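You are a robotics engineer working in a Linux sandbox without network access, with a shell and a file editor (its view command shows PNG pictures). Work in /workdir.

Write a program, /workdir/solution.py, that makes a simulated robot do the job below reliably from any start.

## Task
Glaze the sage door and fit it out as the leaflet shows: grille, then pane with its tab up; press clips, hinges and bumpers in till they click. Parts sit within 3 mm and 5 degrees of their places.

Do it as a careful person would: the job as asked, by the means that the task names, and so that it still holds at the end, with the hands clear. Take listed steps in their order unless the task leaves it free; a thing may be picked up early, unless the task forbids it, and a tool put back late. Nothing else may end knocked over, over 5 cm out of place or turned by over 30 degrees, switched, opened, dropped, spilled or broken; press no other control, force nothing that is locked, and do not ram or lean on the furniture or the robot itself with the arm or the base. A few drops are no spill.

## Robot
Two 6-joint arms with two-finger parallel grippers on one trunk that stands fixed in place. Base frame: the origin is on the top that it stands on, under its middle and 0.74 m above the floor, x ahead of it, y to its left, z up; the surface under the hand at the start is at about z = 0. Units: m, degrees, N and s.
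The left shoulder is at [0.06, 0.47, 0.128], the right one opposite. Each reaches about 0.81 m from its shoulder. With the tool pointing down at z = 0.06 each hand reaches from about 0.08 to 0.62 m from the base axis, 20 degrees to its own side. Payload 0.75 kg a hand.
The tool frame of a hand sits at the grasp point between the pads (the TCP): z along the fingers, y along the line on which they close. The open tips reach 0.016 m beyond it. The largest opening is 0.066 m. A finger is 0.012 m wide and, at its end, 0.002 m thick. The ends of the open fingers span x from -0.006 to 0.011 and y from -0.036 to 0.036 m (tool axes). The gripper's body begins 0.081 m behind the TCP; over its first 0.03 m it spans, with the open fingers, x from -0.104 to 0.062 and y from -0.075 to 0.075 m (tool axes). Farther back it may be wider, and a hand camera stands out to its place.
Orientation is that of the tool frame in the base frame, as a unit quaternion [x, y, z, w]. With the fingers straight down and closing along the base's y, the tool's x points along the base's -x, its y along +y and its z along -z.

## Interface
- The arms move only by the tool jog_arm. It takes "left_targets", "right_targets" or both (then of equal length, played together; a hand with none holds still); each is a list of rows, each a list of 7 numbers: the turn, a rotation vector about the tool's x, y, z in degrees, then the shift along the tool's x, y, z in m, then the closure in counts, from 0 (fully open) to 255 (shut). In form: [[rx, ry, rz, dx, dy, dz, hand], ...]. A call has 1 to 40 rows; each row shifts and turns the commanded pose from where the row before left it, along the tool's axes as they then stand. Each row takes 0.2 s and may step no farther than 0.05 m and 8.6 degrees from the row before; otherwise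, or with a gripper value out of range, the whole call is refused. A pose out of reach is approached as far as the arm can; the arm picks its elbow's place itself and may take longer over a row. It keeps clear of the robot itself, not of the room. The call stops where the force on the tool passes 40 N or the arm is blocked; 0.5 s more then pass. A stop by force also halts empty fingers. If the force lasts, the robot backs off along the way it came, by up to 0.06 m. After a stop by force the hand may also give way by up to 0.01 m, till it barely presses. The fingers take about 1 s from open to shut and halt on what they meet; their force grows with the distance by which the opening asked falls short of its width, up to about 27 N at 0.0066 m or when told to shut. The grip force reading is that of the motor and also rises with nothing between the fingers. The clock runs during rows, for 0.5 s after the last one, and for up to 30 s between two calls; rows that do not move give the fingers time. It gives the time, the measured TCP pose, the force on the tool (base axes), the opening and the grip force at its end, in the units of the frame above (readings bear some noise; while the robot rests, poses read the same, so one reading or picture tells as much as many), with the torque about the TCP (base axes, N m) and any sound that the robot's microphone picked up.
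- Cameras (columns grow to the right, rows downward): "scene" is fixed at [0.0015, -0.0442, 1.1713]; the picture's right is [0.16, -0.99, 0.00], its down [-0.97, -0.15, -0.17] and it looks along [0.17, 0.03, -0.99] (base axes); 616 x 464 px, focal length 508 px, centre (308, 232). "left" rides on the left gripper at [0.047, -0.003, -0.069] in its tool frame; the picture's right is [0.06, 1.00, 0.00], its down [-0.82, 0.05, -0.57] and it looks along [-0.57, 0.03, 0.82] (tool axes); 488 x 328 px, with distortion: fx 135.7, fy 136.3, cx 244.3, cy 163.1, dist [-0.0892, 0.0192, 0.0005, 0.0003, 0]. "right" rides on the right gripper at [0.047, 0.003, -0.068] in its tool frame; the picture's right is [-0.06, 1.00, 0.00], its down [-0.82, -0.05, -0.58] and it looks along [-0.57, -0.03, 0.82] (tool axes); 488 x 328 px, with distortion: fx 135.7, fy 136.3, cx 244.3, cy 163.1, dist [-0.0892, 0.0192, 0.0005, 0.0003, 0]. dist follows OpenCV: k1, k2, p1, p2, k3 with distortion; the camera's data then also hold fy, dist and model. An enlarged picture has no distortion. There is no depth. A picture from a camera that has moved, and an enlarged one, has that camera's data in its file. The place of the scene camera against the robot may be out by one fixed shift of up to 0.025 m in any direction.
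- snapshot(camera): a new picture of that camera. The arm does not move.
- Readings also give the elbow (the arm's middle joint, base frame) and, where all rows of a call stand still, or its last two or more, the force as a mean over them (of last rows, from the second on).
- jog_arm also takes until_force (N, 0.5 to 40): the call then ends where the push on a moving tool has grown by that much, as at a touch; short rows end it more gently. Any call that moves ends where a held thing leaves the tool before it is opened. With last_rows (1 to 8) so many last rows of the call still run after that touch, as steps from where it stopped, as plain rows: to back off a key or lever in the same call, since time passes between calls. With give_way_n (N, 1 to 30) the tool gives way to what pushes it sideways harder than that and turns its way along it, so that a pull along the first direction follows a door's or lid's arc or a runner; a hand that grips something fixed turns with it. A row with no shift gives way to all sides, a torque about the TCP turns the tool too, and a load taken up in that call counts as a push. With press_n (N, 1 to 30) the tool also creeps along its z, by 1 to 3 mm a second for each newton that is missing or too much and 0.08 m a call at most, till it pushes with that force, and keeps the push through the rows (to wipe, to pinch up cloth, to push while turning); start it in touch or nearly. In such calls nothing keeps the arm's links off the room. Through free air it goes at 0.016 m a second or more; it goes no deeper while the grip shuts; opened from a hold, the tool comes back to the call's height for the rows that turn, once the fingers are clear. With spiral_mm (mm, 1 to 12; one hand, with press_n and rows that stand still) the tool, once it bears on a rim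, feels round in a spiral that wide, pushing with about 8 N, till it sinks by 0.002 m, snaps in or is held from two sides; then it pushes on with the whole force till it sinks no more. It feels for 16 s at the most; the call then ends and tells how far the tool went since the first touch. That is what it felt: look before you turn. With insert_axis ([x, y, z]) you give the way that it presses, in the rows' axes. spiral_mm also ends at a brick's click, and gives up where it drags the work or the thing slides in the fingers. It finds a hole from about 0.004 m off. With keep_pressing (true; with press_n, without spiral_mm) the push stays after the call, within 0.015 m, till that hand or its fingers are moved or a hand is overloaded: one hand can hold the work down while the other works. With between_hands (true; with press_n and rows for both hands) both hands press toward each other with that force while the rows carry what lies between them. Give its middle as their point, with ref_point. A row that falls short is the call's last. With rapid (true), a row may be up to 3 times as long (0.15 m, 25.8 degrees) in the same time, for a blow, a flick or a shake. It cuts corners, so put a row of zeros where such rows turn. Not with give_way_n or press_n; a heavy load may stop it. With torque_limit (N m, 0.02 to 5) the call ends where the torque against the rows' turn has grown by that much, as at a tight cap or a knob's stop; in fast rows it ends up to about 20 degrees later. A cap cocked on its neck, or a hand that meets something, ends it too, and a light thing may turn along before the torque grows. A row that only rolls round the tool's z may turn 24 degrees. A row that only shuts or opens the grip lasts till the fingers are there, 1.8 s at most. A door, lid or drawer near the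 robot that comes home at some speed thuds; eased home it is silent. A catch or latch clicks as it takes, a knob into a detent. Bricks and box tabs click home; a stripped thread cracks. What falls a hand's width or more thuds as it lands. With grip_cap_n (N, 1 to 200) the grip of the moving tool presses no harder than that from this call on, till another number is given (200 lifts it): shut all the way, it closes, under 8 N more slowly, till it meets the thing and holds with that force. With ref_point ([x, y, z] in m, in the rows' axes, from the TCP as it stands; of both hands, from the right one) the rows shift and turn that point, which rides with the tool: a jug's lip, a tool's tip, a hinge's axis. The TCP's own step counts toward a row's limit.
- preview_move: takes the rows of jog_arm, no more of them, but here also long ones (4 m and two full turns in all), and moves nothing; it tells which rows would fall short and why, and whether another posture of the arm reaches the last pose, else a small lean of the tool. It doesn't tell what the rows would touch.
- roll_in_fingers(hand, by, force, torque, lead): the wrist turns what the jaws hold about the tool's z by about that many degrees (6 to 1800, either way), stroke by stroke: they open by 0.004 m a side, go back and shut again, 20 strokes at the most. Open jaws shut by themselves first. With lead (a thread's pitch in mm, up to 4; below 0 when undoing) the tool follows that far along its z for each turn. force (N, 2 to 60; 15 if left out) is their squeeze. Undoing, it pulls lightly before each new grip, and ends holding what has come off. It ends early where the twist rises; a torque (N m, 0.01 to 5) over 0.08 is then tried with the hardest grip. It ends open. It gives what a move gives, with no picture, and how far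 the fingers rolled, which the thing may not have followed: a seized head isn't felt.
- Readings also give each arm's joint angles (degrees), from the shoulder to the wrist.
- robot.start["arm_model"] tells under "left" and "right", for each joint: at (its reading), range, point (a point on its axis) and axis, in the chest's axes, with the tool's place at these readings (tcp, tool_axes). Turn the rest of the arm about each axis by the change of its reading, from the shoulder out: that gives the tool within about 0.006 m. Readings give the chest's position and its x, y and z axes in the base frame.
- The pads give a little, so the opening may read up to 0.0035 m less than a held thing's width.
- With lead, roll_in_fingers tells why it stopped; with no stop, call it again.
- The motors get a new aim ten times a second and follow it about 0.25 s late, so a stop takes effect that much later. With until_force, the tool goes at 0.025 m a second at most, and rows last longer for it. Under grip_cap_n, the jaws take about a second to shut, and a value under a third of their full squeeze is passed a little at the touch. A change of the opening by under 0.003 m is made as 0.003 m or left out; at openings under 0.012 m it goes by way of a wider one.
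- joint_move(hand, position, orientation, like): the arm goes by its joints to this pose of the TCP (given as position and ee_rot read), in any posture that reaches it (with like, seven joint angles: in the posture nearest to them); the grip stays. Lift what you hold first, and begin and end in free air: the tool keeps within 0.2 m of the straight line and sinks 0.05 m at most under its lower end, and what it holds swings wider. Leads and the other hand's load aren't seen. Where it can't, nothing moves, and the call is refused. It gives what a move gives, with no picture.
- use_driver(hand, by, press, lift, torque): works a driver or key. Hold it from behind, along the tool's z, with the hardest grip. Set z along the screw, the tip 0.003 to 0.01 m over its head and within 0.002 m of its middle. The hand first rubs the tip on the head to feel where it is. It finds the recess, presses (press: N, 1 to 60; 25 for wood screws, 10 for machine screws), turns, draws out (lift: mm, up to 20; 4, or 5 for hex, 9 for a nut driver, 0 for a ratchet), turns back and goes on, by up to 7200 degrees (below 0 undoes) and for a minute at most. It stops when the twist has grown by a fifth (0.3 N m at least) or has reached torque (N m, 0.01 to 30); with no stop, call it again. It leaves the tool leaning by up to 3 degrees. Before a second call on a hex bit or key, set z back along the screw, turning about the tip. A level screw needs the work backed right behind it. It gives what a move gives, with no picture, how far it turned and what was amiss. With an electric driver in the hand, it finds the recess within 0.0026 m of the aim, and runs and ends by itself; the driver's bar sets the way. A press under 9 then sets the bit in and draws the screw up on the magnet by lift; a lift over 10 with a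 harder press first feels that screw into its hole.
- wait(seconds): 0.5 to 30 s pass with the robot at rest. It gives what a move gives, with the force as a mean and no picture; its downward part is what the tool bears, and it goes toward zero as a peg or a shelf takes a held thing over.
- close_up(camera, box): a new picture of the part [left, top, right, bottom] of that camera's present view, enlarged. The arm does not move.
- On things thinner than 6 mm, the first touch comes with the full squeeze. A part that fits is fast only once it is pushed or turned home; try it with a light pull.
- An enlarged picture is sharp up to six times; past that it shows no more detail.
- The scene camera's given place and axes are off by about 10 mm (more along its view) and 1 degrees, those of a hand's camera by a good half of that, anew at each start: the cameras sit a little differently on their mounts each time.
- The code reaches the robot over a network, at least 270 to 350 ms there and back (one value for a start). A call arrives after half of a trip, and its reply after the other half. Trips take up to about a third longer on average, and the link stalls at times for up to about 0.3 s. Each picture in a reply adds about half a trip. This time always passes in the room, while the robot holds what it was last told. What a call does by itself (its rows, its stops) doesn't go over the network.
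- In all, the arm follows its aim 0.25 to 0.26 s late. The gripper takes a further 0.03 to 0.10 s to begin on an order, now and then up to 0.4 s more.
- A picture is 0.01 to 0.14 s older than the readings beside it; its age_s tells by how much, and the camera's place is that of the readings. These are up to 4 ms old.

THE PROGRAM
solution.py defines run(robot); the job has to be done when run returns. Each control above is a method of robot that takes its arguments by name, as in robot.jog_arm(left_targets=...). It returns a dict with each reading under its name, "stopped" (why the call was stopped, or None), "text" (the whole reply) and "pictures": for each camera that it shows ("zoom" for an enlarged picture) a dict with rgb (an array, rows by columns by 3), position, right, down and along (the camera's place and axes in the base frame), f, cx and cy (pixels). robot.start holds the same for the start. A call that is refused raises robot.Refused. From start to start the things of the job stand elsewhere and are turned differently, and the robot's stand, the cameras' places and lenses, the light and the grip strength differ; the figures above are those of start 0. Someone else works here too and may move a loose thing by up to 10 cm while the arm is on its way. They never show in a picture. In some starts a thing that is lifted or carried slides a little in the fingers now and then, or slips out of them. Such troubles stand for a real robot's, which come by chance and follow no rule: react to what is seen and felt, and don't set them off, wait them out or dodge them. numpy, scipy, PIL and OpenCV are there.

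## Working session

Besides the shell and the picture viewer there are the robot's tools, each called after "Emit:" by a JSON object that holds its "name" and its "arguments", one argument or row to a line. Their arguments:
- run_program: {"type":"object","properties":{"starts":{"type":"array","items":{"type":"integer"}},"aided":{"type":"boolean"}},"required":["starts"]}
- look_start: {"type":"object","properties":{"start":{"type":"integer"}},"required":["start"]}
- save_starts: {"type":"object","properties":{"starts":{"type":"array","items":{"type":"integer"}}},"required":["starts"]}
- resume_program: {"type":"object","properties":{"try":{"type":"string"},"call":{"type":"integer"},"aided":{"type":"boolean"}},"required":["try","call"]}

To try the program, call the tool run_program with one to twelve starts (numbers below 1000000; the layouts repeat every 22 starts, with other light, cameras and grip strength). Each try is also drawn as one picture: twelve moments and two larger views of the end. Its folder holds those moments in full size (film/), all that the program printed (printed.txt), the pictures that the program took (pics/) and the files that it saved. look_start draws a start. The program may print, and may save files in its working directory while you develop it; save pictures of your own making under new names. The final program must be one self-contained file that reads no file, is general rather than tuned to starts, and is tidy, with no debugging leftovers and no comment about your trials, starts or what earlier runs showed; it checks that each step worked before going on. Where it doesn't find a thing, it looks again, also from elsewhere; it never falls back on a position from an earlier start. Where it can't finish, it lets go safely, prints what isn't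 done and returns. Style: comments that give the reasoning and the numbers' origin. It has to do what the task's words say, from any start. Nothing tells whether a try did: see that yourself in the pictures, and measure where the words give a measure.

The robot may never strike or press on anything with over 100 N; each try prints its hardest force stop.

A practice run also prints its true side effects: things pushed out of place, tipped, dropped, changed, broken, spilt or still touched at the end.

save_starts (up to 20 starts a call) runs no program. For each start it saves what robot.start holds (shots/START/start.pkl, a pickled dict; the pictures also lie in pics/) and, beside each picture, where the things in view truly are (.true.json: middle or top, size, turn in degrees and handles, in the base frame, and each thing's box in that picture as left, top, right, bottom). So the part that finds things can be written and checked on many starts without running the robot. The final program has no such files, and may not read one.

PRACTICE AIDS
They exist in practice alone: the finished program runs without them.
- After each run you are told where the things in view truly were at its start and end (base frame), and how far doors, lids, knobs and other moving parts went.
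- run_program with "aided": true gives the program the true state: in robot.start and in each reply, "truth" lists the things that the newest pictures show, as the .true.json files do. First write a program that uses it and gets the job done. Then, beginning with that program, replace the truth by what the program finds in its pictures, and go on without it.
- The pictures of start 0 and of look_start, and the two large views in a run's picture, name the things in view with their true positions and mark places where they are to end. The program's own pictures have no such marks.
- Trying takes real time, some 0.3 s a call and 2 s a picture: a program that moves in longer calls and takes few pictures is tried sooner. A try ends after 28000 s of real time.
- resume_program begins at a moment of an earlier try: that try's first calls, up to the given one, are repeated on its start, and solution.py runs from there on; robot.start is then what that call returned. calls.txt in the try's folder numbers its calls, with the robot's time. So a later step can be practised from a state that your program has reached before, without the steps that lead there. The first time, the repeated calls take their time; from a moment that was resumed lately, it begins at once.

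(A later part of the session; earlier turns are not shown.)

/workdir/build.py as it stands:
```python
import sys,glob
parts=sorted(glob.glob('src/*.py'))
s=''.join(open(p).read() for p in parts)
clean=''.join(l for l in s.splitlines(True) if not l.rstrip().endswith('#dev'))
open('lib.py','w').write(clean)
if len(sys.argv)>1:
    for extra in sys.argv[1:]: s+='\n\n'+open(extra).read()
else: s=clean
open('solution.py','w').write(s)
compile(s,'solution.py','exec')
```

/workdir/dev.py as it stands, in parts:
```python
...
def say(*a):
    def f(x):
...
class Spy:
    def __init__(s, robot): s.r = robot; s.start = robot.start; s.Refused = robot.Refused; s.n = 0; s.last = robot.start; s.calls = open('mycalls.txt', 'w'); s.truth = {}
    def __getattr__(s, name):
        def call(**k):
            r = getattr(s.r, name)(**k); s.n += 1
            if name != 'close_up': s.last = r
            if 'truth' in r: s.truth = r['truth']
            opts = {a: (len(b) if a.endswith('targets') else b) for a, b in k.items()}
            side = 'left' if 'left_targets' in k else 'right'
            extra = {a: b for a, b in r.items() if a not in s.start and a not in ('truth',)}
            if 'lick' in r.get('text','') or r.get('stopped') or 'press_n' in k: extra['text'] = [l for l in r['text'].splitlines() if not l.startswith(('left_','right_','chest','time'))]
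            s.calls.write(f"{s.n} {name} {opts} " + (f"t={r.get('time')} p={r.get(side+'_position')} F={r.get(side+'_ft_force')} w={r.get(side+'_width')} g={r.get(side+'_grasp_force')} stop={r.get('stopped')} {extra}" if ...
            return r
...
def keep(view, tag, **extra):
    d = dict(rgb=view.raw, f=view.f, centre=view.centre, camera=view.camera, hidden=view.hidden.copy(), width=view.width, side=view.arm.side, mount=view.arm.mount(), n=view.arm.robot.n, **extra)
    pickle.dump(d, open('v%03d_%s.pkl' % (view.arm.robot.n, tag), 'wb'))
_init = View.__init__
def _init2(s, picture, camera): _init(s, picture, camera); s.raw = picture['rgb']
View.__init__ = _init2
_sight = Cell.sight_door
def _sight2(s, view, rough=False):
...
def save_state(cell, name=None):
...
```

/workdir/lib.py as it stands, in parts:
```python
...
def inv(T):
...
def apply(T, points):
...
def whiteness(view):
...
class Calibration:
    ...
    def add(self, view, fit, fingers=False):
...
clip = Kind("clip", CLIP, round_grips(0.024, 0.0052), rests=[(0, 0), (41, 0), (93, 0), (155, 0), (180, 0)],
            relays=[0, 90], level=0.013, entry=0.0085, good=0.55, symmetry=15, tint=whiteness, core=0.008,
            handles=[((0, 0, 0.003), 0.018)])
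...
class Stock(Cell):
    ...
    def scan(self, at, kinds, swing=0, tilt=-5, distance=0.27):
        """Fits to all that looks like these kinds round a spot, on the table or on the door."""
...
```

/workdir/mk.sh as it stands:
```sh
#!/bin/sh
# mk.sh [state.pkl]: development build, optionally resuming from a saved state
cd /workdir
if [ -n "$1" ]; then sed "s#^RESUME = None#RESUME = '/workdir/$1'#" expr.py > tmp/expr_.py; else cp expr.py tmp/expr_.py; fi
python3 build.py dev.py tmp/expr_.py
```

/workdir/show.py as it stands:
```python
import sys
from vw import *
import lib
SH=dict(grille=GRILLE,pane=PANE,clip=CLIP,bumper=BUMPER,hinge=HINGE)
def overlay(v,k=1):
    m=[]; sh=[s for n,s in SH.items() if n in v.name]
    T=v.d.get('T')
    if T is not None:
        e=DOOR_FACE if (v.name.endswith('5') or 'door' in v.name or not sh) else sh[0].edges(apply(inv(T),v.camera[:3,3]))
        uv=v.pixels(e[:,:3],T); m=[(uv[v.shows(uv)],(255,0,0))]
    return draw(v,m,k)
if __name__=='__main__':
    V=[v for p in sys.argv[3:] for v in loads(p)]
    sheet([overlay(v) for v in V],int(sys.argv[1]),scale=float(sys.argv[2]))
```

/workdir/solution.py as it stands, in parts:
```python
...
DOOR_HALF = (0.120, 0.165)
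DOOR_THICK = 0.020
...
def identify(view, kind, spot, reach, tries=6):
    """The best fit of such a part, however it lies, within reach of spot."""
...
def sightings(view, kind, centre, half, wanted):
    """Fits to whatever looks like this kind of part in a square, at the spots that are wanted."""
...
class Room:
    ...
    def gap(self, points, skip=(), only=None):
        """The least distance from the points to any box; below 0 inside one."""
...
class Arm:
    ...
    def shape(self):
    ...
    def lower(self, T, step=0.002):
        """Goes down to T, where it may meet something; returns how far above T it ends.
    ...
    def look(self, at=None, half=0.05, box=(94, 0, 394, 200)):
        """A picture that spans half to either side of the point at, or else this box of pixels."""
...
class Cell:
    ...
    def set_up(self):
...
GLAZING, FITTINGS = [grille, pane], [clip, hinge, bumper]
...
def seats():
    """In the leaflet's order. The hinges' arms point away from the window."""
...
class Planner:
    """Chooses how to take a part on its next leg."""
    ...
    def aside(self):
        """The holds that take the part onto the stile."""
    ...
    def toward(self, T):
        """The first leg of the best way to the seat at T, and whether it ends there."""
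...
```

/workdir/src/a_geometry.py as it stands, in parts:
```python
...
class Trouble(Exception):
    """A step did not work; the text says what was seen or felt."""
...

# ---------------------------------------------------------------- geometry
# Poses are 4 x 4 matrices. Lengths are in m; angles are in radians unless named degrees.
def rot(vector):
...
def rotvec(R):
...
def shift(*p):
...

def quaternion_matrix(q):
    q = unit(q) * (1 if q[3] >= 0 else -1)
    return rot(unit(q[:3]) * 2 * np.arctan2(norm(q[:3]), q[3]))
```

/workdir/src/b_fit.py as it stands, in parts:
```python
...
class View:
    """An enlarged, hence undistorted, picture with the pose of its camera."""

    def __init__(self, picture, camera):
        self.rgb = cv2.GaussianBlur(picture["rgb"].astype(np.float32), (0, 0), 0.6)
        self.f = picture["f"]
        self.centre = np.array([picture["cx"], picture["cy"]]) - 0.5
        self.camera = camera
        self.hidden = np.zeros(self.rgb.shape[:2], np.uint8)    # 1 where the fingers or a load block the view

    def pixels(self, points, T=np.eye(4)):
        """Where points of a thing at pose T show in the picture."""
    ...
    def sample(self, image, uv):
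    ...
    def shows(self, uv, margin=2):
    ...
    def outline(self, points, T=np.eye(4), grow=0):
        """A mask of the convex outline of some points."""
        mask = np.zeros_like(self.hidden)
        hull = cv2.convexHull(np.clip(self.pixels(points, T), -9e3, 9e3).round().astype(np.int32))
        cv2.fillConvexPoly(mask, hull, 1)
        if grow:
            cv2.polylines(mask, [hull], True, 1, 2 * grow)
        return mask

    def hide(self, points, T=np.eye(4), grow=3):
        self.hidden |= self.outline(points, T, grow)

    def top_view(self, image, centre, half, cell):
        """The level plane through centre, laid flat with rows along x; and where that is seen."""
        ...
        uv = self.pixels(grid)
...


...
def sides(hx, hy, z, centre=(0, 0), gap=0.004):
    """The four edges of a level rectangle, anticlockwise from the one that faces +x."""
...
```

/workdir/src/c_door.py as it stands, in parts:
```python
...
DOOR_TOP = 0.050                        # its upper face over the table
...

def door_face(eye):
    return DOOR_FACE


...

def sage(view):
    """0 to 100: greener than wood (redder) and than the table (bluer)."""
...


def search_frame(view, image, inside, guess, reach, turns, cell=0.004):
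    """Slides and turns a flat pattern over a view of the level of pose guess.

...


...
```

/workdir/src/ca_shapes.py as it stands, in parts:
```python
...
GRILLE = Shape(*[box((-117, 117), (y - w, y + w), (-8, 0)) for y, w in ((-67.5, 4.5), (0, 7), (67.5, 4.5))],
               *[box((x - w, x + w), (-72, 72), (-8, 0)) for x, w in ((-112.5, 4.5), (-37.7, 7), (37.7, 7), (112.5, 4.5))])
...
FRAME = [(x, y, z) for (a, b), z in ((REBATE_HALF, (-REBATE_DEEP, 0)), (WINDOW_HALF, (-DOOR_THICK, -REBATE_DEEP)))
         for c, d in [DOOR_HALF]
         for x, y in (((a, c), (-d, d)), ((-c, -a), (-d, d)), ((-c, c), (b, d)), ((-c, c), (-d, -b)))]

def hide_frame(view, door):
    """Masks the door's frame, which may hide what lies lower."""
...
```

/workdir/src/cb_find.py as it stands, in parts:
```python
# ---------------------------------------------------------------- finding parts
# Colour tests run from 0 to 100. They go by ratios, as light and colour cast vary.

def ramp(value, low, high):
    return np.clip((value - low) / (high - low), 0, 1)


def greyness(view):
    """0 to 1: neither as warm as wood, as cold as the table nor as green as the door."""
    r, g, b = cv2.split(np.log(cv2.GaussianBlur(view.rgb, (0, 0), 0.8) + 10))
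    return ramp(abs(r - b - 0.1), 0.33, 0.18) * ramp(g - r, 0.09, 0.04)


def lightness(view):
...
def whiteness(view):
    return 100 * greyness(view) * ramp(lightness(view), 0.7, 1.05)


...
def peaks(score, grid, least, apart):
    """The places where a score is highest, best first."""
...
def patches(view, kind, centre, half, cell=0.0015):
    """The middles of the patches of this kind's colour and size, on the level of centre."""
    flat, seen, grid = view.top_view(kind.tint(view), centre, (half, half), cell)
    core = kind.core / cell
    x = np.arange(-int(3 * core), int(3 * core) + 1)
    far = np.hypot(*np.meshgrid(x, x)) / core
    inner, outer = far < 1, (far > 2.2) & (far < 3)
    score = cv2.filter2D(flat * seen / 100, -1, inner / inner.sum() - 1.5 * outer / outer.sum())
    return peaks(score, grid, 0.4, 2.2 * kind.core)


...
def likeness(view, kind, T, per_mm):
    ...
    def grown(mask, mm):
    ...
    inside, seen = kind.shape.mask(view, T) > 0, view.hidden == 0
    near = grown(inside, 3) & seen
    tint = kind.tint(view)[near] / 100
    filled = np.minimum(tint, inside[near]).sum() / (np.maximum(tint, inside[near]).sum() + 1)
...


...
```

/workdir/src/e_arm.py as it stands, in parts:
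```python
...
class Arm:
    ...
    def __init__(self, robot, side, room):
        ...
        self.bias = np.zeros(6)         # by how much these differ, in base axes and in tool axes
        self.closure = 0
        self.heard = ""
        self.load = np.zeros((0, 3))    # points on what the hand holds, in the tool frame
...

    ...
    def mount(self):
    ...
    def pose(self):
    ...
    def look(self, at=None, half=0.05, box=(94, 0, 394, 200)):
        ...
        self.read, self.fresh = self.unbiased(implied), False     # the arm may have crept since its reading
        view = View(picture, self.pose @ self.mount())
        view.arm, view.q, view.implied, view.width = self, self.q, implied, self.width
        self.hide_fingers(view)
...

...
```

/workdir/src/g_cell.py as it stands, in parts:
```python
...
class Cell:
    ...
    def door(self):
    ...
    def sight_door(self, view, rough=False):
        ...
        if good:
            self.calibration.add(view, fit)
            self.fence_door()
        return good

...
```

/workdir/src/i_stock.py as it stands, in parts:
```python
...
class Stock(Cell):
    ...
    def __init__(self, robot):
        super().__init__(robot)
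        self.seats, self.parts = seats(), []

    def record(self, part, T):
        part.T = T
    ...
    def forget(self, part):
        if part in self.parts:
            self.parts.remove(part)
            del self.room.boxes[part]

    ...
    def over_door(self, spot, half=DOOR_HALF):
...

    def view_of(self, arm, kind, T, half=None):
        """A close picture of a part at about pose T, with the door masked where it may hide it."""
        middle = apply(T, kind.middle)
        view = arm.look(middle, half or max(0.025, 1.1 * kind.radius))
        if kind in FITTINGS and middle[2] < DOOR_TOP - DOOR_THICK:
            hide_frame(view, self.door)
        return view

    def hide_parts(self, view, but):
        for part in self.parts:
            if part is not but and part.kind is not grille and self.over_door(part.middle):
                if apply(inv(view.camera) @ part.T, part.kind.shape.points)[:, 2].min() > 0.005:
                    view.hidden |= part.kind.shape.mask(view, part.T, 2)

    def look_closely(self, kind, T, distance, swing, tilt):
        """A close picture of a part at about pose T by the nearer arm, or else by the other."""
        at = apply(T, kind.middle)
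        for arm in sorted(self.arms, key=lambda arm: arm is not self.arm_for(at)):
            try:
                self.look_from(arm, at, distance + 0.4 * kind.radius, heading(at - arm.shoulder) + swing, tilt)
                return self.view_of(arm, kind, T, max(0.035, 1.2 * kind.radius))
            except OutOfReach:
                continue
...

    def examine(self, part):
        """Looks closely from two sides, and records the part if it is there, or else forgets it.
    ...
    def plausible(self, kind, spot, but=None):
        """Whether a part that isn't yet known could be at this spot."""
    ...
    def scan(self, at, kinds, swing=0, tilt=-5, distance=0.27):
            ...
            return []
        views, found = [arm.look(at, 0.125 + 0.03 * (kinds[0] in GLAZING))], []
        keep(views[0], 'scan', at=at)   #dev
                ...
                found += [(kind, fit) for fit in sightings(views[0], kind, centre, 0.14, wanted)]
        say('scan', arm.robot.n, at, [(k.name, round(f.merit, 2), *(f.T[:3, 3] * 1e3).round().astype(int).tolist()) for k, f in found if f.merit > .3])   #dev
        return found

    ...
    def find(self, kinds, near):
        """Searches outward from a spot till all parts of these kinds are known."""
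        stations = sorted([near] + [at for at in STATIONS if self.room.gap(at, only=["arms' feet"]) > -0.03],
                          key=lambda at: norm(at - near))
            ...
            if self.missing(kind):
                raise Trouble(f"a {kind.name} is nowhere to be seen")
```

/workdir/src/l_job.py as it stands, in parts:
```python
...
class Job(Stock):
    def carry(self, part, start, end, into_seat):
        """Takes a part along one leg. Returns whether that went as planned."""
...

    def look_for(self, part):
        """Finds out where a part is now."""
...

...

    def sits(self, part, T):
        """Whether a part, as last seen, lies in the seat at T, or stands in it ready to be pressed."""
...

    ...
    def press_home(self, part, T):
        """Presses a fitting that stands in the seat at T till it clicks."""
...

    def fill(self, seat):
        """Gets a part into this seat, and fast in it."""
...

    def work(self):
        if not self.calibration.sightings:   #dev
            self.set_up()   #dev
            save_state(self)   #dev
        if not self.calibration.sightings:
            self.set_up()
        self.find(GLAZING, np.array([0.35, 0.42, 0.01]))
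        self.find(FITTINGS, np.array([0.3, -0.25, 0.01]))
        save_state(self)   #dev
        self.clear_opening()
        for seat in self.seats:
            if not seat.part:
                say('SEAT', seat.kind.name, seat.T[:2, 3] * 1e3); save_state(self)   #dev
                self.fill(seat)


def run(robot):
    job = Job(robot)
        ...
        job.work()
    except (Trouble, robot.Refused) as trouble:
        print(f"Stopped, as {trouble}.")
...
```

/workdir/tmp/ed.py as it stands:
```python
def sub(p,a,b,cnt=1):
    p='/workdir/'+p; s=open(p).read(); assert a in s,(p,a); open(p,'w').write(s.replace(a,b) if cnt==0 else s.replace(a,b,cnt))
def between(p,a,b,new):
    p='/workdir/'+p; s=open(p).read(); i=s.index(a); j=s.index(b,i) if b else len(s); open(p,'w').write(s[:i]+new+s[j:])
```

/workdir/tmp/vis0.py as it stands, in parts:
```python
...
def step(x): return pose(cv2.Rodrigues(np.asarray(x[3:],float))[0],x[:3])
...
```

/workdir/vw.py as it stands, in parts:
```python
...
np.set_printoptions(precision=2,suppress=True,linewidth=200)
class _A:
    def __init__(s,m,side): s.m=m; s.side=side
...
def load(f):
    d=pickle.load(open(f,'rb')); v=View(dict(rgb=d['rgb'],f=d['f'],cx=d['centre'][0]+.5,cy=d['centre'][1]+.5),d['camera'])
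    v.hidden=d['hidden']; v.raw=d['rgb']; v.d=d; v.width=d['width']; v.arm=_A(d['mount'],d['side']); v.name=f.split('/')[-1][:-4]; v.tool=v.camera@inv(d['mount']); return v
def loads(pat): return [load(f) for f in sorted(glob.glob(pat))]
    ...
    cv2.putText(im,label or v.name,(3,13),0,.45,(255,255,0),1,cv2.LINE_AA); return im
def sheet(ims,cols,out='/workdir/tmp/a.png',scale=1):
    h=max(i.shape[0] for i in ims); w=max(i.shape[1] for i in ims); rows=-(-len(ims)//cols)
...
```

```bash
cd /workdir; cat tmp/t_id.py; python3 - <<'E'
import sys; sys.path[:0]=['/workdir/tmp']
from ed import *
sub('src/b_fit.py','''    def __init__(self, picture, camera):
        self.rgb = cv2.GaussianBlur(picture["rgb"].astype(np.float32), (0, 0), 0.6)
''','''    def __init__(self, picture, camera, gains=1.0):
        self.rgb = cv2.GaussianBlur((picture["rgb"] * gains).astype(np.float32), (0, 0), 0.6)
''')
sub('src/b_fit.py','''block the view
''','''block the view
        self.clutter = self.hidden.copy()                       # 1 where the white grille is the background
''')
sub('src/e_arm.py','''        self.closure = 0
''','''        self.balances = [white_balance(table_colour(robot.start["pictures"][side]["rgb"]), TABLE_COLOUR)]
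        self.closure = 0
''')
sub('src/e_arm.py','view = View(picture, self.pose @ self.mount())','view = View(picture, self.pose @ self.mount(), np.median(self.balances, axis=0))')
sub('src/e_arm.py','view.arm, view.q, view.implied, view.width = self, self.q, implied, self.width','view.arm, view.q, view.implied, view.width, view.raw = self, self.q, implied, self.width, picture["rgb"]')
sub('src/c_door.py','''def sage(view):''','''def table_colour(rgb):
    """The table is the bluest thing that fills much of a hand camera's picture."""
    pixels = rgb[:len(rgb) // 2].reshape(-1, 3) + 10.0
    order = np.argsort(pixels[:, 2] / pixels[:, 0])
    return np.median(pixels[order[int(0.7 * len(order)):int(0.95 * len(order))]], axis=0) - 10


def door_colour(view, door):
    uv = view.pixels(DOOR_PLAIN, door)
    return np.median(view.sample(view.raw, uv[None])[0, view.shows(uv)], axis=0)


def white_balance(colour, usual):
    """The gains for red, green and blue that give a colour its usual hue."""
    gains = np.divide(usual, colour)
    return gains / gains[1]


def sage(view):''')
sub('src/c_door.py','''

def door_face(eye):''','''DOOR_PLAIN = np.vstack(sides(0.115, 0.160, 0) + sides(0.080, 0.135, 0))[:, :3]
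# Light and camera tint a picture by up to 8 percent. These are the averages over many pictures.
DOOR_COLOUR, TABLE_COLOUR = (151, 159, 116), (101, 115, 124)


def door_face(eye):''')
sub('src/g_cell.py','''            self.calibration.add(view, fit)
''','''            view.arm.balances.append(white_balance(door_colour(view, fit.T), DOOR_COLOUR))
            self.calibration.add(view, fit)
''')
sub('src/cb_find.py','ramp(g - r, 0.09, 0.04)','ramp(g - r, 0.04, 0.005)')
sub('src/cb_find.py','# Colour tests run from 0 to 100. They go by ratios, as light and colour cast vary.','# Colour tests run from 0 to 100. They go by ratios, as the light varies.')
sub('src/cb_find.py','near = grown(inside, 3) & seen\n','near = grown(inside, 3) & seen & (inside | (view.clutter == 0))\n')
sub('src/cb_find.py','''    flat, seen, grid = view.top_view(kind.tint(view), centre, (half, half), cell)
''','''    flat, seen, grid = view.top_view(np.dstack([kind.tint(view) / 100, view.clutter]), centre, (half, half), cell)
    tint, seen = flat[..., 0], seen * (flat[..., 1] == 0).astype(float)
''')
sub('src/cb_find.py','''    inner, outer = far < 1, (far > 2.2) & (far < 3)
    score = cv2.filter2D(flat * seen / 100, -1, inner / inner.sum() - 1.5 * outer / outer.sum())
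    return peaks(score, grid, 0.4, 2.2 * kind.core)''','''    inner, outer = (cv2.filter2D(tint * seen, -1, disc / disc.sum()) / np.maximum(cv2.filter2D(seen, -1, disc / disc.sum()), 0.5)
                    for disc in (far < 1, (far > 2.2) & (far < 3)))
    return peaks(inner - 1.5 * outer, grid, 0.4, 2.2 * kind.core)''')
sub('dev.py',"_init = View.__init__\ndef _init2(s, picture, camera): _init(s, picture, camera); s.raw = picture['rgb']\nView.__init__ = _init2\n","")
sub('dev.py',"n=view.arm.robot.n,","n=view.arm.robot.n, gains=np.median(view.arm.balances,axis=0), clutter=view.clutter,")
sub('vw.py',"d=pickle.load(open(f,'rb')); v=View(dict(rgb=d['rgb'],f=d['f'],cx=d['centre'][0]+.5,cy=d['centre'][1]+.5),d['camera'])\n",
"d=pickle.load(open(f,'rb')); g=d.get('gains',GAINS.get((f.split('/')[-2][-2:] if '/' in f else '',d['side']),1.0)); v=View(dict(rgb=d['rgb'],f=d['f'],cx=d['centre'][0]+.5,cy=d['centre'][1]+.5),d['camera'],g)\n    if 'clutter' in d: v.clutter=d['clutter']\n")
sub('vw.py',"class _A:","import os\nGAINS=pickle.load(open('/workdir/tmp/gains.pkl','rb')) if os.path.exists('/workdir/tmp/gains.pkl') else {}\nclass _A:")
E
python3 build.py; cat > tmp/mkgains.py <<'E'
import sys; sys.path[:0]=['/workdir']
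from show import *
G={}; C=[]; Tb=[]
for d in sorted(glob.glob('data/*'))+glob.glob('runs/031*'):
    st=sorted(glob.glob(d+'/state*.pkl'))[0]; door=pickle.load(open(st,'rb'))['door']
    V=loads(d+'/v*survey.pkl')+loads(d+'/v*scan.pkl')+loads(d+'/v*leaflet.pkl')
    for side in ('left','right'):
        cs=[door_colour(v,door) for v in V if v.arm.side==side and (v.shows(v.pixels(DOOR_PLAIN,door))&(apply(inv(v.camera)@door,DOOR_PLAIN)[:,2]>0)).sum()>60]
        t=table_colour(np.array(Image.open(d+f'/pics/000_{side}.png').convert('RGB'))); Tb.append(t)
        g=white_balance(np.median(cs,0),DOOR_COLOUR) if cs else white_balance(t,TABLE_COLOUR); G[d[-2:],side]=g
        if cs: C.append(np.r_[np.median(cs,0),np.log(g),np.log(g/white_balance(t,TABLE_COLOUR))])
C=np.array(C); np.set_printoptions(precision=3); print(C.mean(0),C.std(0),abs(C[:,3:]).max(0),np.mean(Tb,0))
pickle.dump(G,open('tmp/gains.pkl','wb'))
E
python3 tmp/mkgains.py
```

```text
from ds import *
import time
name=sys.argv[1]; k=K[name]; rng=np.random.default_rng(0); ims=[]; rows=[]; t0=time.time()
for n in range(22,44):
    for v in loads(f'data/{n}/v*_{name}*.pkl'):
        t=v.d['truth']; c=np.array(t['centre'])+off(n); spot=c+rng.uniform(-.004,.004,3)*[1,1,1.5]
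        if name in ('clip','bumper','hinge'): hide_frame(v,door(n))
        if name=='pane': c=c+[0,0,.002]; spot=spot+[0,0,.002]
        f=identify(v,k,spot,.012 if k.round else .02); m=apply(f.T,k.middle); tilt=degrees_between(f.T[:3,2],Z)
        d=(m-c)*1e3; rows.append([*d,tilt-t['tilt'],f.share,f.merit])
        if norm(d[:2])>(6 if k.round else 8) or abs(d[2])>(3.5 if k.round else 6) or abs(tilt-t['tilt'])>7 or f.merit<.5:
            ims.append(over(v,k,f.T,f"{n}{v.name[-2:]} {tilt:.0f}/{t['tilt']} m{f.merit:.2f} z{d[2]:.0f}",160 if k.round else None))
rows=np.array(rows); print(len(rows),'bad',len(ims),'s each',(time.time()-t0)/len(rows)); print(np.percentile(rows,[0,2,10,50,90,98,100],axis=0))
if ims: sheet(ims[:48],8 if k.round else 5,out=f'tmp/{name}.png',scale=1 if k.round else .6)
[153.118 160.598 118.186  -0.004   0.     -0.005  -0.009   0.     -0.01 ] [17.693 18.014 16.929  0.032  0.     0.048  0.018  0.     0.045] [0.086 0.    0.124 0.062 0.    0.161] [ 99.673 114.231 122.942]
```

```bash
cd /workdir; python3 - <<'E'
import sys; sys.path[:0]=['/workdir/tmp']
from ed import *
between('src/c_door.py','def table_colour(rgb):','def search_frame(','''def white_balance(view, door):
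    """The gains for red, green and blue that give the door its usual hue."""
    uv = view.pixels(DOOR_PLAIN, door)
    gains = DOOR_COLOUR / np.median(view.sample(view.raw, uv[None])[0, view.shows(uv)], axis=0)
    return gains / gains[1]


def sage(view):
    """0 to 100: yellower than the table, and among the greenest of all that is. Wood is 18
    percent redder than the door in any light."""
    r, g, b = cv2.split(np.log(cv2.GaussianBlur(view.rgb, (0, 0), 1) + 10))
    yellow = ramp(g - b, 0.06, 0.16) * (view.hidden == 0)
    greenest = np.percentile((g - r)[yellow >= 0.9 * yellow.max()], 85)
    return (100 * np.minimum(yellow, ramp(g - r - greenest, -0.11, -0.03))).astype(np.float32)


''')
sub('src/c_door.py','''# Light and camera tint a picture by up to 8 percent. These are the averages over many pictures.
DOOR_COLOUR, TABLE_COLOUR = (151, 159, 116), (101, 115, 124)''','''DOOR_COLOUR = np.array([153, 161, 118])  # its average; light and camera tint a picture by up to 12 percent''')
sub('src/cb_find.py','''def ramp(value, low, high):
    return np.clip((value - low) / (high - low), 0, 1)


''','')
sub('src/a_geometry.py','def quaternion_matrix','''def ramp(value, low, high):
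    return np.clip((value - low) / (high - low), 0, 1)


def quaternion_matrix''')
sub('src/e_arm.py','''[white_balance(table_colour(robot.start["pictures"][side]["rgb"]), TABLE_COLOUR)]''','''[np.ones(3)]    # white balances found on the door''')
sub('src/g_cell.py','white_balance(door_colour(view, fit.T), DOOR_COLOUR)','white_balance(view, fit.T)')
sub('src/b_fit.py','''        self.rgb = cv2.GaussianBlur((picture["rgb"] * gains)''','''        self.raw = picture["rgb"]
        self.rgb = cv2.GaussianBlur((self.raw * gains)''')
sub('src/e_arm.py',''', view.width, view.raw = self, self.q, implied, self.width, picture["rgb"]''',', view.width = self, self.q, implied, self.width')
E
python3 build.py; cat > tmp/t_sage.py <<'E'
import sys,json; sys.path[:0]=['/workdir']
from show import *
ims=[]
for d in glob.glob('runs/031*')+glob.glob('runs/02[01]_start*')[:22]:
    S=pickle.load(open(sorted(glob.glob(d+'/state*.pkl'))[0],'rb')); door=S['door']
    pics=sorted(glob.glob(d+'/pics/*zoom.json'))[6:8]; o=d[-2:]
    for n,p in enumerate(pics[:1]):
        j=json.load(open(p)); rgb=np.array(Image.open(p[:-5]+'.png').convert('RGB'))
        v=View(dict(rgb=rgb,f=j['f'],cx=j['cx'],cy=j['cy']),pose(rot(rotvec(np.array([j['right'],j['down'],j['along']]).T)),j['position']))
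        T,score=search_frame(v,sage(v),door_pattern,shift(.32,0,DOOR_TOP),(.12,.25),range(-24,25,4))
        print(o,round(score,2),((T[:3,3]-door[:3,3])*1e3).round(),end=' | '); ims.append((score,np.vstack([rgb,np.dstack([sage(v)*2.55]*3).astype(np.uint8)])))
sheet([i for s,i in sorted(ims,key=lambda a:a[0])[:6]],6,scale=.55)
E
python3 tmp/t_sage.py
```

```text
52 0.47 [-21. -21.   0.] | 50 0.61 [-8. 14.  0.] | 47 0.67 [ 0. -3.  0.] | 58 0.7 [-25.   3.   0.] | 43 0.74 [22. 21.  0.] | 37 0.72 [17. 22.  0.] | 35 0.66 [-21. -18.   0.] | 23 0.61 [-9. -4.  0.] | 33 0.6 [ -7. -12.   0.] | 41 0.61 [18. -8.  0.] | 24 0.7 [ -4. -12.   0.] | 32 0.55 [ 8. 14.  0.] | 34 0.59 [  4. -24.   0.] | 39 0.68 [13. -6.  0.] | 30 0.42 [-17. -17.   0.] | 36 0.62 [-29.  11.   0.] | Traceback (most recent call last):
  File "/workdir/tmp/t_sage.py", line 5, in <module>
    S=pickle.load(open(sorted(glob.glob(d+'/state*.pkl'))[0],'rb')); door=S['door']
                       ~~~~~~~~~~~~~~~~~~~~~~~~~~~~~~~~~~^^^
IndexError: list index out of range
```

View /workdir/tmp/a.png

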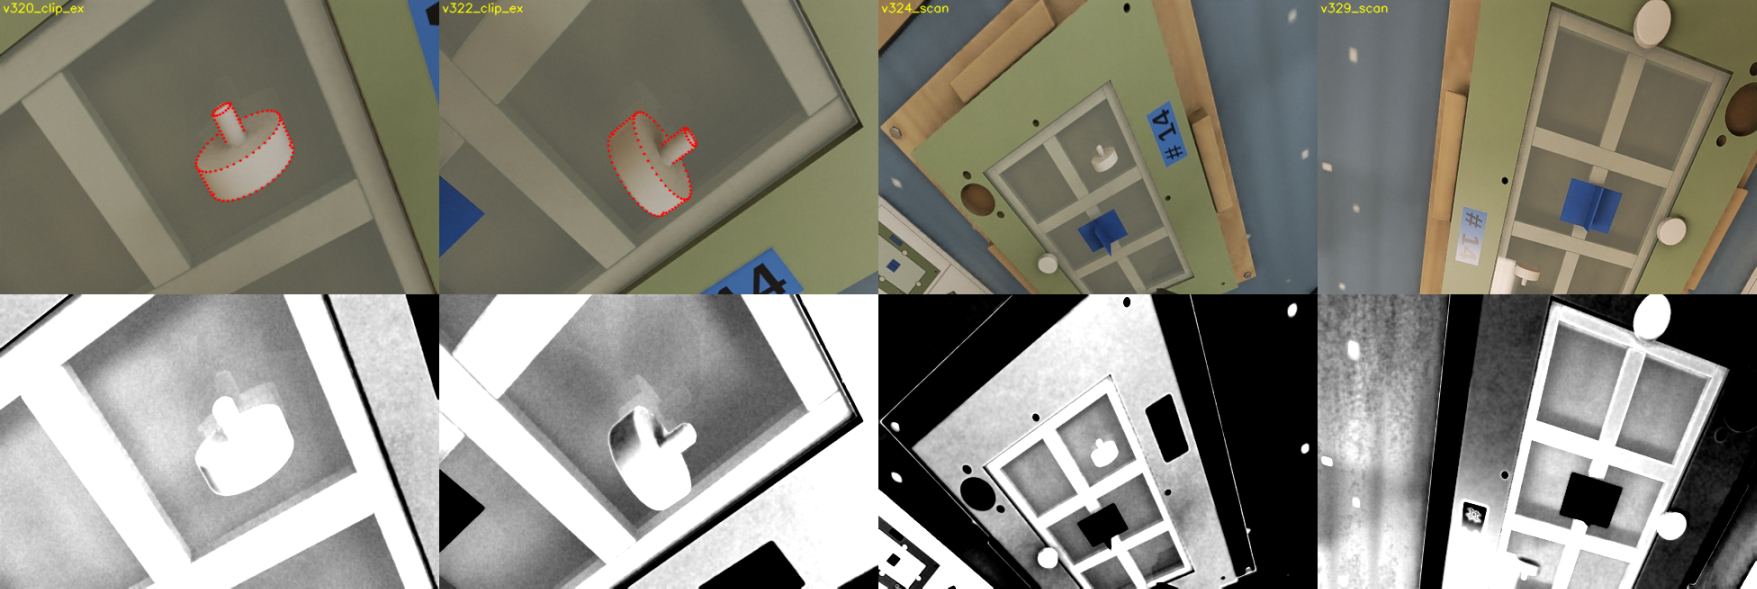

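```bash
cd /workdir; sed -i "s#glob.glob('runs/02\[01\]_start\*')\[:22\]#sorted(glob.glob('data/*'))#" tmp/t_sage.py; python3 tmp/t_sage.py; sed -i 's/from show import \*/from show import *\ndef door_colour(v,door): uv=v.pixels(DOOR_PLAIN,door); return np.median(v.sample(v.raw,uv[None])[0,v.shows(uv)],axis=0)/' tmp/mkgains.py; (cd /workdir; python3 tmp/t_id.py clip & python3 tmp/t_id.py bumper; wait)
```

```text
52 0.47 [-21. -21.   0.] | 50 0.61 [-8. 14.  0.] | 47 0.67 [ 0. -3.  0.] | 58 0.7 [-25.   3.   0.] | 22 0.67 [-3.  5.  0.] | 23 0.61 [-9. -4.  0.] | 24 0.7 [ -4. -12.   0.] | 25 0.71 [-12.  -6.   0.] | 26 0.47 [ 8. 14.  0.] | 27 0.68 [9. 5. 0.] | 28 0.71 [4. 6. 0.] | 29 0.72 [ -3. -11.   0.] | 30 0.42 [-17. -17.   0.] | 31 0.7 [  3. -16.   0.] | 32 0.55 [ 8. 14.  0.] | 33 0.6 [ -7. -12.   0.] | 34 0.59 [  4. -24.   0.] | 35 0.66 [-21. -18.   0.] | 36 0.62 [-29.  11.   0.] | 37 0.72 [17. 22.  0.] | 38 0.72 [4. 6. 0.] | 39 0.68 [13. -6.  0.] | 40 0.66 [-12.   4.   0.] | 41 0.61 [18. -8.  0.] | 42 0.62 [14. -2.  0.] | 43 0.74 [22. 21.  0.] | 88 bad 2 s each 0.29055997187441046
[[  -4.13   -3.3    -4.8  -176.72    0.72    0.54]
 [  -2.57   -1.29   -2.94   -1.1     0.73    0.57]
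 [  -1.67   -0.92   -1.95   -0.63    0.76    0.63]
 [   0.19    0.11   -0.83   -0.22    0.82    0.71]
 [   3.04    1.1     0.11    0.15    0.88    0.8 ]
 [   4.09    1.94    0.65    1.07    0.9     0.86]
 [   4.21    3.1     1.25    1.67    0.94    0.87]]
176 bad 2 s each 0.2893390086564151
[[  -3.52   -4.89   -7.09 -178.39    0.68    0.55]
 [  -2.98   -1.71   -1.2    -1.2     0.73    0.68]
 [  -1.71   -1.2    -0.85    0.12    0.77    0.74]
 [   0.41   -0.17   -0.17    1.77    0.86    0.89]
 [   2.81    0.71    0.42    2.24    0.91    0.93]
 [   4.03    1.58    0.85    2.57    0.94    0.94]
 [   4.86    1.8     5.01  178.99    0.94    0.94]]
```

View /workdir/tmp/a.png

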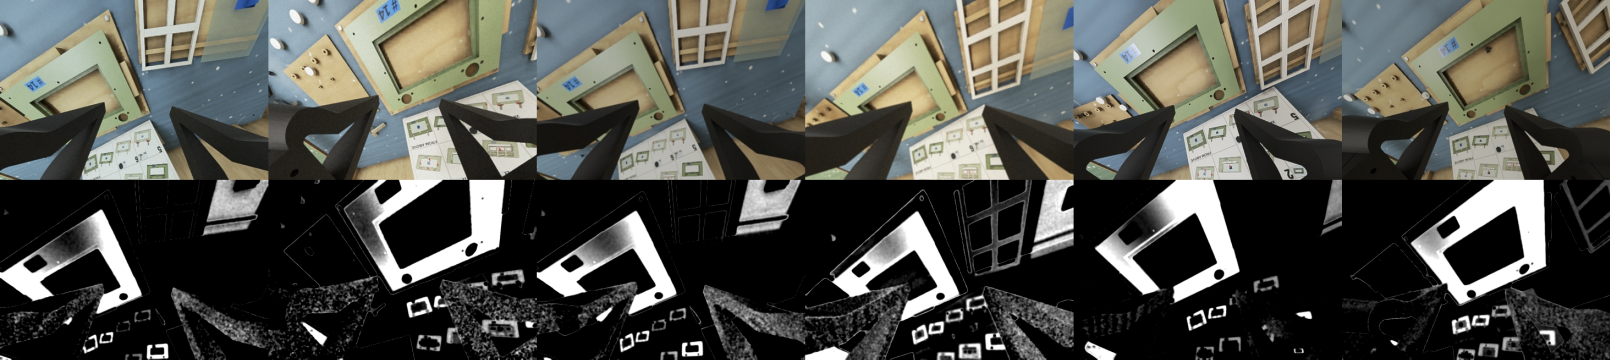

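```bash
cd /workdir; python3 - <<'E'
import sys; sys.path[:0]=['/workdir/tmp']
from ed import *
sub('src/b_fit.py','''        """A mask of the convex outline of some points."""
        mask = np.zeros_like(self.hidden)
''','''        """A mask of the convex outline of those points that lie before the camera."""
        mask = np.zeros_like(self.hidden)
        points = points[apply(inv(self.camera) @ T, points)[:, 2] > 0.012]
        if len(points) < 3:
            return mask
''')
between('src/b_fit.py','    def hide(self, points','    def top_view','')
between('src/ca_shapes.py','def hide_frame(view, door):',None,'''def hide_door(view, door, boxes=FRAME):
    """Masks the door, which may hide what lies lower."""
    for x, y, z in boxes:
        view.hidden |= view.outline(np.stack(np.meshgrid(np.linspace(*x, 12), np.linspace(*y, 12), z), -1).reshape(-1, 3), door, 2)
''')
between('src/i_stock.py','    def view_of(self','    def look_closely','''    def view_of(self, arm, kind, T, half=None):
        """A close picture of a part at about pose T."""
        middle = apply(T, kind.middle)
        view = arm.look(middle, half or max(0.025, 1.1 * kind.radius))
        if kind in FITTINGS:
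            self.mask_door(view, middle[2] > DOOR_TOP - DOOR_THICK)
        return view

    def mask_door(self, view, raised):
        """For what lies on the door, marks the grille behind it; for what lies lower, masks the door."""
        glazed = self.seats[0].part
        if not raised:
            hide_door(view, self.door, [SLAB] if glazed else FRAME)
        elif glazed:
            view.clutter = GRILLE.mask(view, glazed.T, 2)

    def hide_parts(self, view, but=None):
        for part in self.parts:
            if part is not but and part.kind is not grille:
                view.hidden |= part.kind.shape.mask(view, part.T, 2)

''')
sub('src/ca_shapes.py','''

def hide_door''','''SLAB = (np.multiply(DOOR_HALF[0], (-1, 1)), np.multiply(DOOR_HALF[1], (-1, 1)), (-DOOR_THICK, 0))


def hide_door''')
between('src/i_stock.py','        views, found = [arm.look(at, 0.125','        say(\'scan\'','''        view, found = arm.look(at, 0.125 + 0.03 * (kinds[0] in GLAZING)), []
        self.hide_parts(view)
        for raised in (True, False) if self.over_door(at, np.add(DOOR_HALF, 0.12)) else (False,):
            self.mask_door(view, raised)
            keep(view, 'scan', at=at) if raised or not self.over_door(at, np.add(DOOR_HALF, 0.12)) else 0   #dev
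            for kind in kinds:
                def wanted(spot):
                    return self.plausible(kind, spot) and (self.over_door(spot) if raised else self.room.gap(spot, only=["door"]) > 0.002)
                centre = np.r_[at[:2], kind.level + raised * (0.03 if kind in GLAZING else 0.044)]
                found += [(kind, fit) for fit in sightings(view, kind, centre, 0.14, wanted)]
''')
sub('src/i_stock.py','raise Trouble(f"a {kind.name} is nowhere to be seen")','raise DeadEnd(f"a {kind.name} is nowhere to be seen")')
sub('src/a_geometry.py','''# ---------------------------------------------------------------- geometry''','''class DeadEnd(Exception):
    """Trying again would not help."""


# ---------------------------------------------------------------- geometry''')
between('src/l_job.py','    def fill(self, seat):','    def work(self):','''    def advance(self, seat):
        """Takes the next step toward having a part fast in this seat."""
        kind, T = seat.kind, self.door @ seat.T
        self.find([kind], self.lost)
        free = [part for part in self.parts if part.kind is kind and not part.seat]
        part = next((part for part in free if self.sits(part, T)), None)
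        if part is None:
            plans = [(*Planner(self, part).toward(T), part) for part in free]
            cost, start, end, last, part = min(plans, key=lambda plan: plan[0])
            if cost == np.inf:
                for part in free:
                    self.examine(part)
                raise Trouble(f"no hand can take a {kind.name} as it lies")
            if self.carry(part, start, end, last) and last and kind in FITTINGS:
                return                  # it is looked at before it is pressed
        elif kind in GLAZING or part.clicked or self.press_home(part, T):
            seat.part, part.seat = part, seat
            return self.record(part, T)
        self.examine(part)

    def persist(self, step, done, what):
        """Repeats a step till its aim is reached."""
        for _ in range(16):
            try:
                if done():
                    return
                step()
            except Trouble as trouble:
                print(f"Trying again, as {trouble}.")
                say('TROUBLE', self.left.robot.n, trouble)   #dev
        if not done():
            raise DeadEnd(f"{what} fails again and again")

''')
between('src/l_job.py','    def look_for(self, part):','    def sits(self','''    def shut_in(self):
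        """The fittings that lie inside the frame, where the grille would shut them in."""
        return [part for part in self.parts if part.kind in FITTINGS and self.over_door(part.middle) and part.middle[2] < DOOR_TOP]

    def clear_opening(self):
        """Finds the fittings, and moves one that is inside the frame onto it."""
        self.find(FITTINGS, self.lost)
        for part in self.shut_in()[:1]:
            cost, start, end = Planner(self, part).aside()
            if cost < np.inf:
                self.carry(part, start, end, False)
            self.examine(part)

''')
between('src/l_job.py','    def work(self):','def run(robot)','''    def work(self):
        if not self.calibration.sightings:   #dev
            self.set_up()   #dev
            save_state(self)   #dev
        if not self.calibration.sightings:
            self.set_up()
        # The glazing lies on the left and the fittings on the right.
        self.persist(lambda: self.find(GLAZING, np.array([0.35, 0.42, 0.01])),
                     lambda: not any(map(self.missing, GLAZING)), "looking for the glazing")
        self.lost = np.array([0.3, -0.25, 0.01])
        self.persist(self.clear_opening, lambda: not any(map(self.missing, FITTINGS)) and not self.shut_in(), "clearing the opening")
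        for seat in self.seats:
            say('SEAT', seat.kind.name, seat.T[:2, 3] * 1e3); save_state(self)   #dev
            self.persist(lambda: self.advance(seat), lambda: seat.part, f"fitting a {seat.kind.name}")


''')
sub('src/l_job.py','except (Trouble, robot.Refused) as trouble:','except (Trouble, DeadEnd, robot.Refused) as trouble:')
sub('src/i_stock.py','''        self.seats, self.parts = seats(), []
''','''        self.seats, self.parts = seats(), []
        self.lost = np.zeros(3)         # where a search is to begin: mostly where a part last went missing
''')
sub('src/i_stock.py','''            self.parts.remove(part)
''','''            self.lost = part.middle
            self.parts.remove(part)
''')
sub('src/i_stock.py','''        stations = sorted([near]''','''        if not any(map(self.missing, kinds)):
            return
        stations = sorted([near]''')
sub('dev.py',"            if name != 'close_up': s.last = r\n","            if name != 'close_up': s.last = r\n            if r.get('time', 0) > s.cap: s.cap += 300; raise TimeoutError('dev cap')\n")
sub('dev.py',"s.n = 0; s.last","s.n = 0; s.cap = 2100; s.last")
sub('dev.py',"n=view.arm.robot.n, gains","n=view.arm.robot.n, truth=view.arm.robot.truth, gains")
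E
sed -i 's/hide_frame(/hide_door(/g' tmp/*.py; ./mk.sh; python3 -m pyflakes solution.py 2>/dev/null | head; python3 tmp/lay.py | cut -c1-200 | head -24; cat > tmp/t_pane.py <<'E'
import sys; sys.path[:0]=['/workdir']
from show import *
door=pickle.load(open('runs/031_start47/state261.pkl','rb'))['door']; G=door@seats()[0].T
for n in ('v324_scan','v326_scan','v329_scan','v332_scan','v338_scan'):
    v=load('runs/031_start47/'+n+'.pkl'); v.clutter=GRILLE.mask(v,G,2)
    c=np.r_[v.d['at'][:2],.057]
    print(n,[(round(f.merit,2),(f.T[:3,3]*1e3).round().tolist()) for f in sightings(v,clip,c,.14,lambda s:(abs(apply(inv(door),s)[:2])<DOOR_HALF).all())])
for n in ('v320_clip_ex','v322_clip_ex'):
    v=load('runs/031_start47/'+n+'.pkl'); v.clutter=GRILLE.mask(v,G,2); print(identify(v,clip,apply(v.d['T'],clip.middle),.01).merit)
E
python3 tmp/t_pane.py
```

```text
L0: D(34,0) G(43,32,y-13) P(47,50,y-13) c(41,-21) c(36,-33) c(14,-34) c(28,-51) h(12,-24,y-55) h(29,-41,y-46) b(18,-8,y175) b(25,-24,y174) 
L1: D(34,10) G(35,41,y-6) P(37,59,y-6) c(23,-25) c(13,4) c(13,-33) c(36,-22) h(44,-23,y160) h(13,-6,y51) b(30,-34,y-27) b(38,-38,y-3) 
L2: D(34,0) G(29,31,y-6) P(31,49,y-6) c(26,-28) c(12,-6) c(46,-41) c(13,-28) h(36,-27,y152) h(25,-41,y-3) b(37,0,y40) b(32,-50,y-93) 
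L3: D(34,10) G(38,42,y11) P(35,59,y11) c(20,-41) c(14,-25) c(36,-12,y51,t180) c(42,-26) h(33,-32,y-117) h(16,-16,y88) b(14,-22,y-96) b(53,-38,y17) 
L4: D(28,14) G(32,48,y-1) P(32,66,y-1) c(8,-6) c(8,-12) c(9,-23) c(18,-20) h(22,-41,y134) h(47,-14,y6) b(12,6,y81) b(12,-34,y-135) 
L5: D(34,10) G(36,45,y25) P(28,61,y25) c(14,-5) c(13,-27) c(13,-32) c(12,-20) h(47,-18,y-141) h(26,-38,y-86) b(31,-35,y89) b(10,-12,y-162) 
L6: D(34,0) G(35,32,y6) P(33,50,y6) c(35,-46) c(14,-34) c(30,-24) c(22,-48) h(45,-35,y105) h(10,-17,y-163) b(35,-11,y114) b(3,-22,y123) 
L7: D(34,10) G(40,43,y16) P(36,60,y16) c(13,-28) c(46,-13) c(35,-26) c(16,-35) h(16,-15,y-133) h(44,-28,y101) b(35,-40,y-128) b(20,-5,y142) 
L8: D(34,-10) G(24,22,y-18) P(29,39,y-18) c(12,-15) c(19,-32) c(31,-56) c(22,-60) h(3,-29,y54) h(39,-48,y-178) b(23,-36,y170) b(48,-48,y15) 
L9: D(34,4) G(32,40,y-18) P(37,56,y-18) c(46,-22) c(16,-20) c(30,-41) c(15,-16) h(37,-40,y0) h(48,-36,y-76) b(6,-17,y-53) b(31,-24,y-70) 
L10: D(34,-10) G(33,21,y-9) P(36,38,y-9) c(42,-56) c(30,-37) c(13,-19) c(34,-51) h(45,-41,y40) h(26,-62,y25) b(17,-61,y-18) b(25,-33,y95,t180) 
L11: D(34,10) G(36,42,y25) P(28,58,y25) c(30,-37) c(18,-37) c(30,-12,y62,t154) c(25,-34) h(3,-17,y40) h(36,-24,y50) b(28,13,y-90) b(47,-38,y-154) 
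L12: D(28,0) G(33,31,y-1) P(33,48,y-1) c(36,-28) c(27,-24) c(22,-27) c(11,-21) h(46,-29,y-107) h(40,-51,y-171) b(22,-40,y149) b(29,-45,y-65) 
L13: D(34,4) G(36,36,y-3) P(37,53,y-3) c(15,-26) c(14,-8) c(15,-20) c(49,-33) h(42,-25,y61) h(32,-39,y46) b(11,-2,y-37) b(27,-23,y44) 
L14: D(34,4) G(39,36,y5) P(38,53,y5) c(24,-19) c(45,-20,y-161,t94) c(36,-40) c(35,-32) h(16,-7,y6) h(5,-31,y-100) b(8,-16,y152) b(39,-33,y71) 
L15: D(34,10) G(37,42,y1) P(36,59,y1) c(34,-34) c(12,-12) c(14,6,y-174,t180) c(21,-40) h(43,-41,y146) h(11,-23,y-35) b(11,-1,y-102) b(36,-20,y134) 
L16: D(34,10) G(43,42,y7) P(41,59,y7) c(14,1) c(36,-15) c(14,5) c(44,-12,y74,t180) h(19,-27,y128) h(48,-30,y168) b(42,-35,y-157) b(32,5,y-29) 
L17: D(34,10) G(31,41,y5) P(30,59,y5) c(14,13,y97,t180) c(40,-16) c(21,-36) c(39,-26) h(15,-25,y108) h(52,-29,y54) b(15,-2,y-92) b(10,-17,y124) 
L18: D(34,14) G(40,48,y-8) P(42,65,y-8) c(30,-30) c(29,-26) c(46,-9,y142,t180) c(30,-35) h(28,-10,y86) h(38,-22,y-174) b(7,5,y162) b(30,-20,y-103) 
L19: D(28,4) G(31,35,y-4) P(32,52,y-4) c(11,-22) c(42,-35) c(18,-21,y148,t41) c(10,-16) h(27,-47,y131) h(39,-19,y93) b(9,13,y113) b(22,-4,y-164) 
L20: D(34,-10) G(36,23,y-4) P(38,41,y-4) c(47,-42) c(42,-32,y-5,t180) c(15,-58) c(46,-47) h(5,-17,y97) h(30,-47,y144) b(23,-59,y79) b(34,-20,y125) 
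L21: D(34,10) G(34,42,y7) P(32,60,y7) c(40,-26) c(13,-9,y87,t180) c(14,-14) c(17,-33) h(38,-12,y89) h(29,-37,y106) b(17,-17,y178,t180) b(23,-28,y-109) 
v324_scan [(np.float64(0.74), [415.0, 95.0, 53.0])]
v326_scan [(np.float64(0.8), [298.0, 25.0, 59.0])]
v329_scan [(np.float64(0.75), [416.0, 97.0, 50.0]), (np.float64(0.76), [335.0, 221.0, 50.0])]
v332_scan [(np.float64(0.31), [318.0, 56.0, 57.0]), (np.float64(0.29), [322.0, -12.0, 57.0])]
v338_scan []
0.5342231522612356
0.5503658823846904
```

```bash
cd /workdir; python3 - <<'E'
import sys; sys.path[:0]=['/workdir']
from show import *
door=pickle.load(open('runs/031_start47/state261.pkl','rb'))['door']; G=door@seats()[0].T
V=[load('runs/031_start47/'+n+'.pkl') for n in ('v320_clip_ex','v322_clip_ex','v324_scan','v329_scan')]
for v in V: v.clutter=GRILLE.mask(v,G,2)
sheet([np.dstack([whiteness(v)*2.55]*2+[np.maximum(whiteness(v)*2.55*(v.clutter==0),0)]).astype(np.uint8) for v in V],4,scale=.9)
E
```

```text
(no output)
```

View /workdir/tmp/a.png

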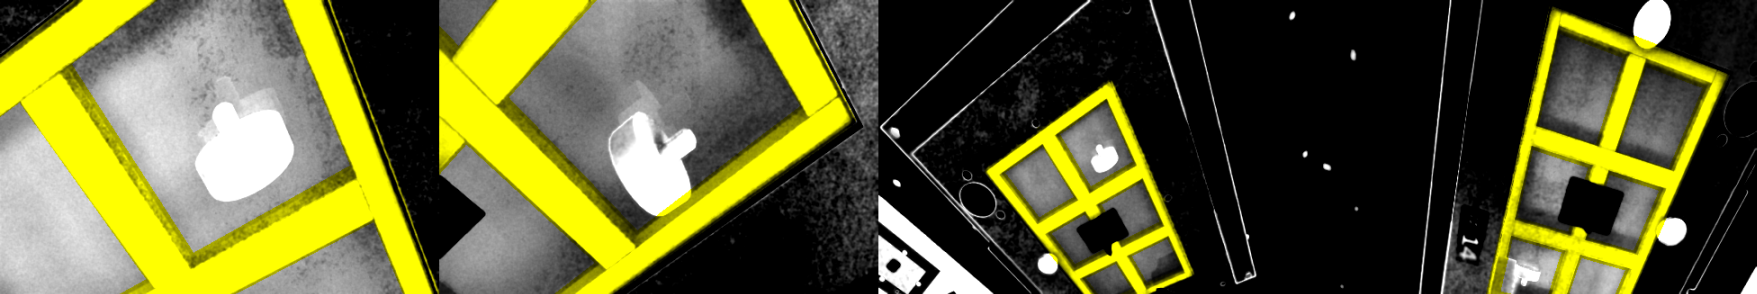

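```bash
cd /workdir; python3 - <<'E'
import sys; sys.path[:0]=['/workdir/tmp']
from ed import *
sub('src/b_fit.py','''        self.clutter = self.hidden.copy()                       # 1 where the white grille is the background
''','''        self.bars = self.glass = self.hidden > 0                # where the grille or bare glass is the background
''')
sub('src/cb_find.py','(inside | (view.clutter == 0))','(inside | ~view.bars)')
sub('src/cb_find.py','view.clutter])','view.bars])')
sub('src/cb_find.py','''    return 100 * greyness(view) * ramp(lightness(view), 0.7, 1.05)''','''    """The glass looks grey too, but a clip is half as light again."""
    light = lightness(view)
    glass = np.median(light[view.glass]) if view.glass.mean() > 0.02 else 0
    return 100 * greyness(view) * ramp(light / max(1, 1.35 * glass), 0.7, 1.05)''')
sub('src/i_stock.py','view.clutter = GRILLE.mask(view, glazed.T, 2)','''view.bars = GRILLE.mask(view, glazed.T, 2) > 0
            view.glass = (view.outline(GRILLE.points, glazed.T) > view.hidden) & ~view.bars''')
sub('src/i_stock.py','''            hide_door(view, self.door, [SLAB] if glazed else FRAME)
''','''            hide_door(view, self.door, [SLAB] if glazed else FRAME)
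            view.glass = view.glass & False
''')
sub('dev.py','clutter=view.clutter,','bars=view.bars, glass=view.glass,')
sub('vw.py',"if 'clutter' in d: v.clutter=d['clutter']","if 'bars' in d: v.bars,v.glass=d['bars'],d['glass']")
sub('tmp/t_pane.py','v.clutter=GRILLE.mask(v,G,2)','v.bars=GRILLE.mask(v,G,2)>0; v.glass=(v.outline(GRILLE.points,G)>v.hidden)&~v.bars',0)
E
./mk.sh; python3 tmp/t_pane.py; python3 tmp/t_sv.py clip bumper 2>&1 | tail -12
```

```text
v324_scan [(np.float64(0.77), [415.0, 96.0, 53.0]), (np.float64(0.71), [297.0, 22.0, 58.0])]
v326_scan [(np.float64(0.82), [298.0, 25.0, 59.0])]
v329_scan [(np.float64(0.73), [416.0, 97.0, 50.0]), (np.float64(0.79), [335.0, 221.0, 50.0]), (np.float64(0.46), [297.0, 20.0, 57.0])]
v332_scan []
v338_scan []
0.6426160167269491
0.5748898558496562
clip 33 [0.76 0.79 0.62 0.75] false [0.59 0.42 0.41 0.41]
clip true [0.5  0.61 0.66 0.76 0.83] false 677 [0.25 0.39 0.46 0.61] s/start 7.7655498439615425
bumper 41 [0.67 0.  ] false [0.31 0.26 0.23 0.21]
bumper true [0.   0.31 0.57 0.71 0.8 ] false 233 [0.26 0.37 0.48 0.53] s/start 2.541363466869701
```

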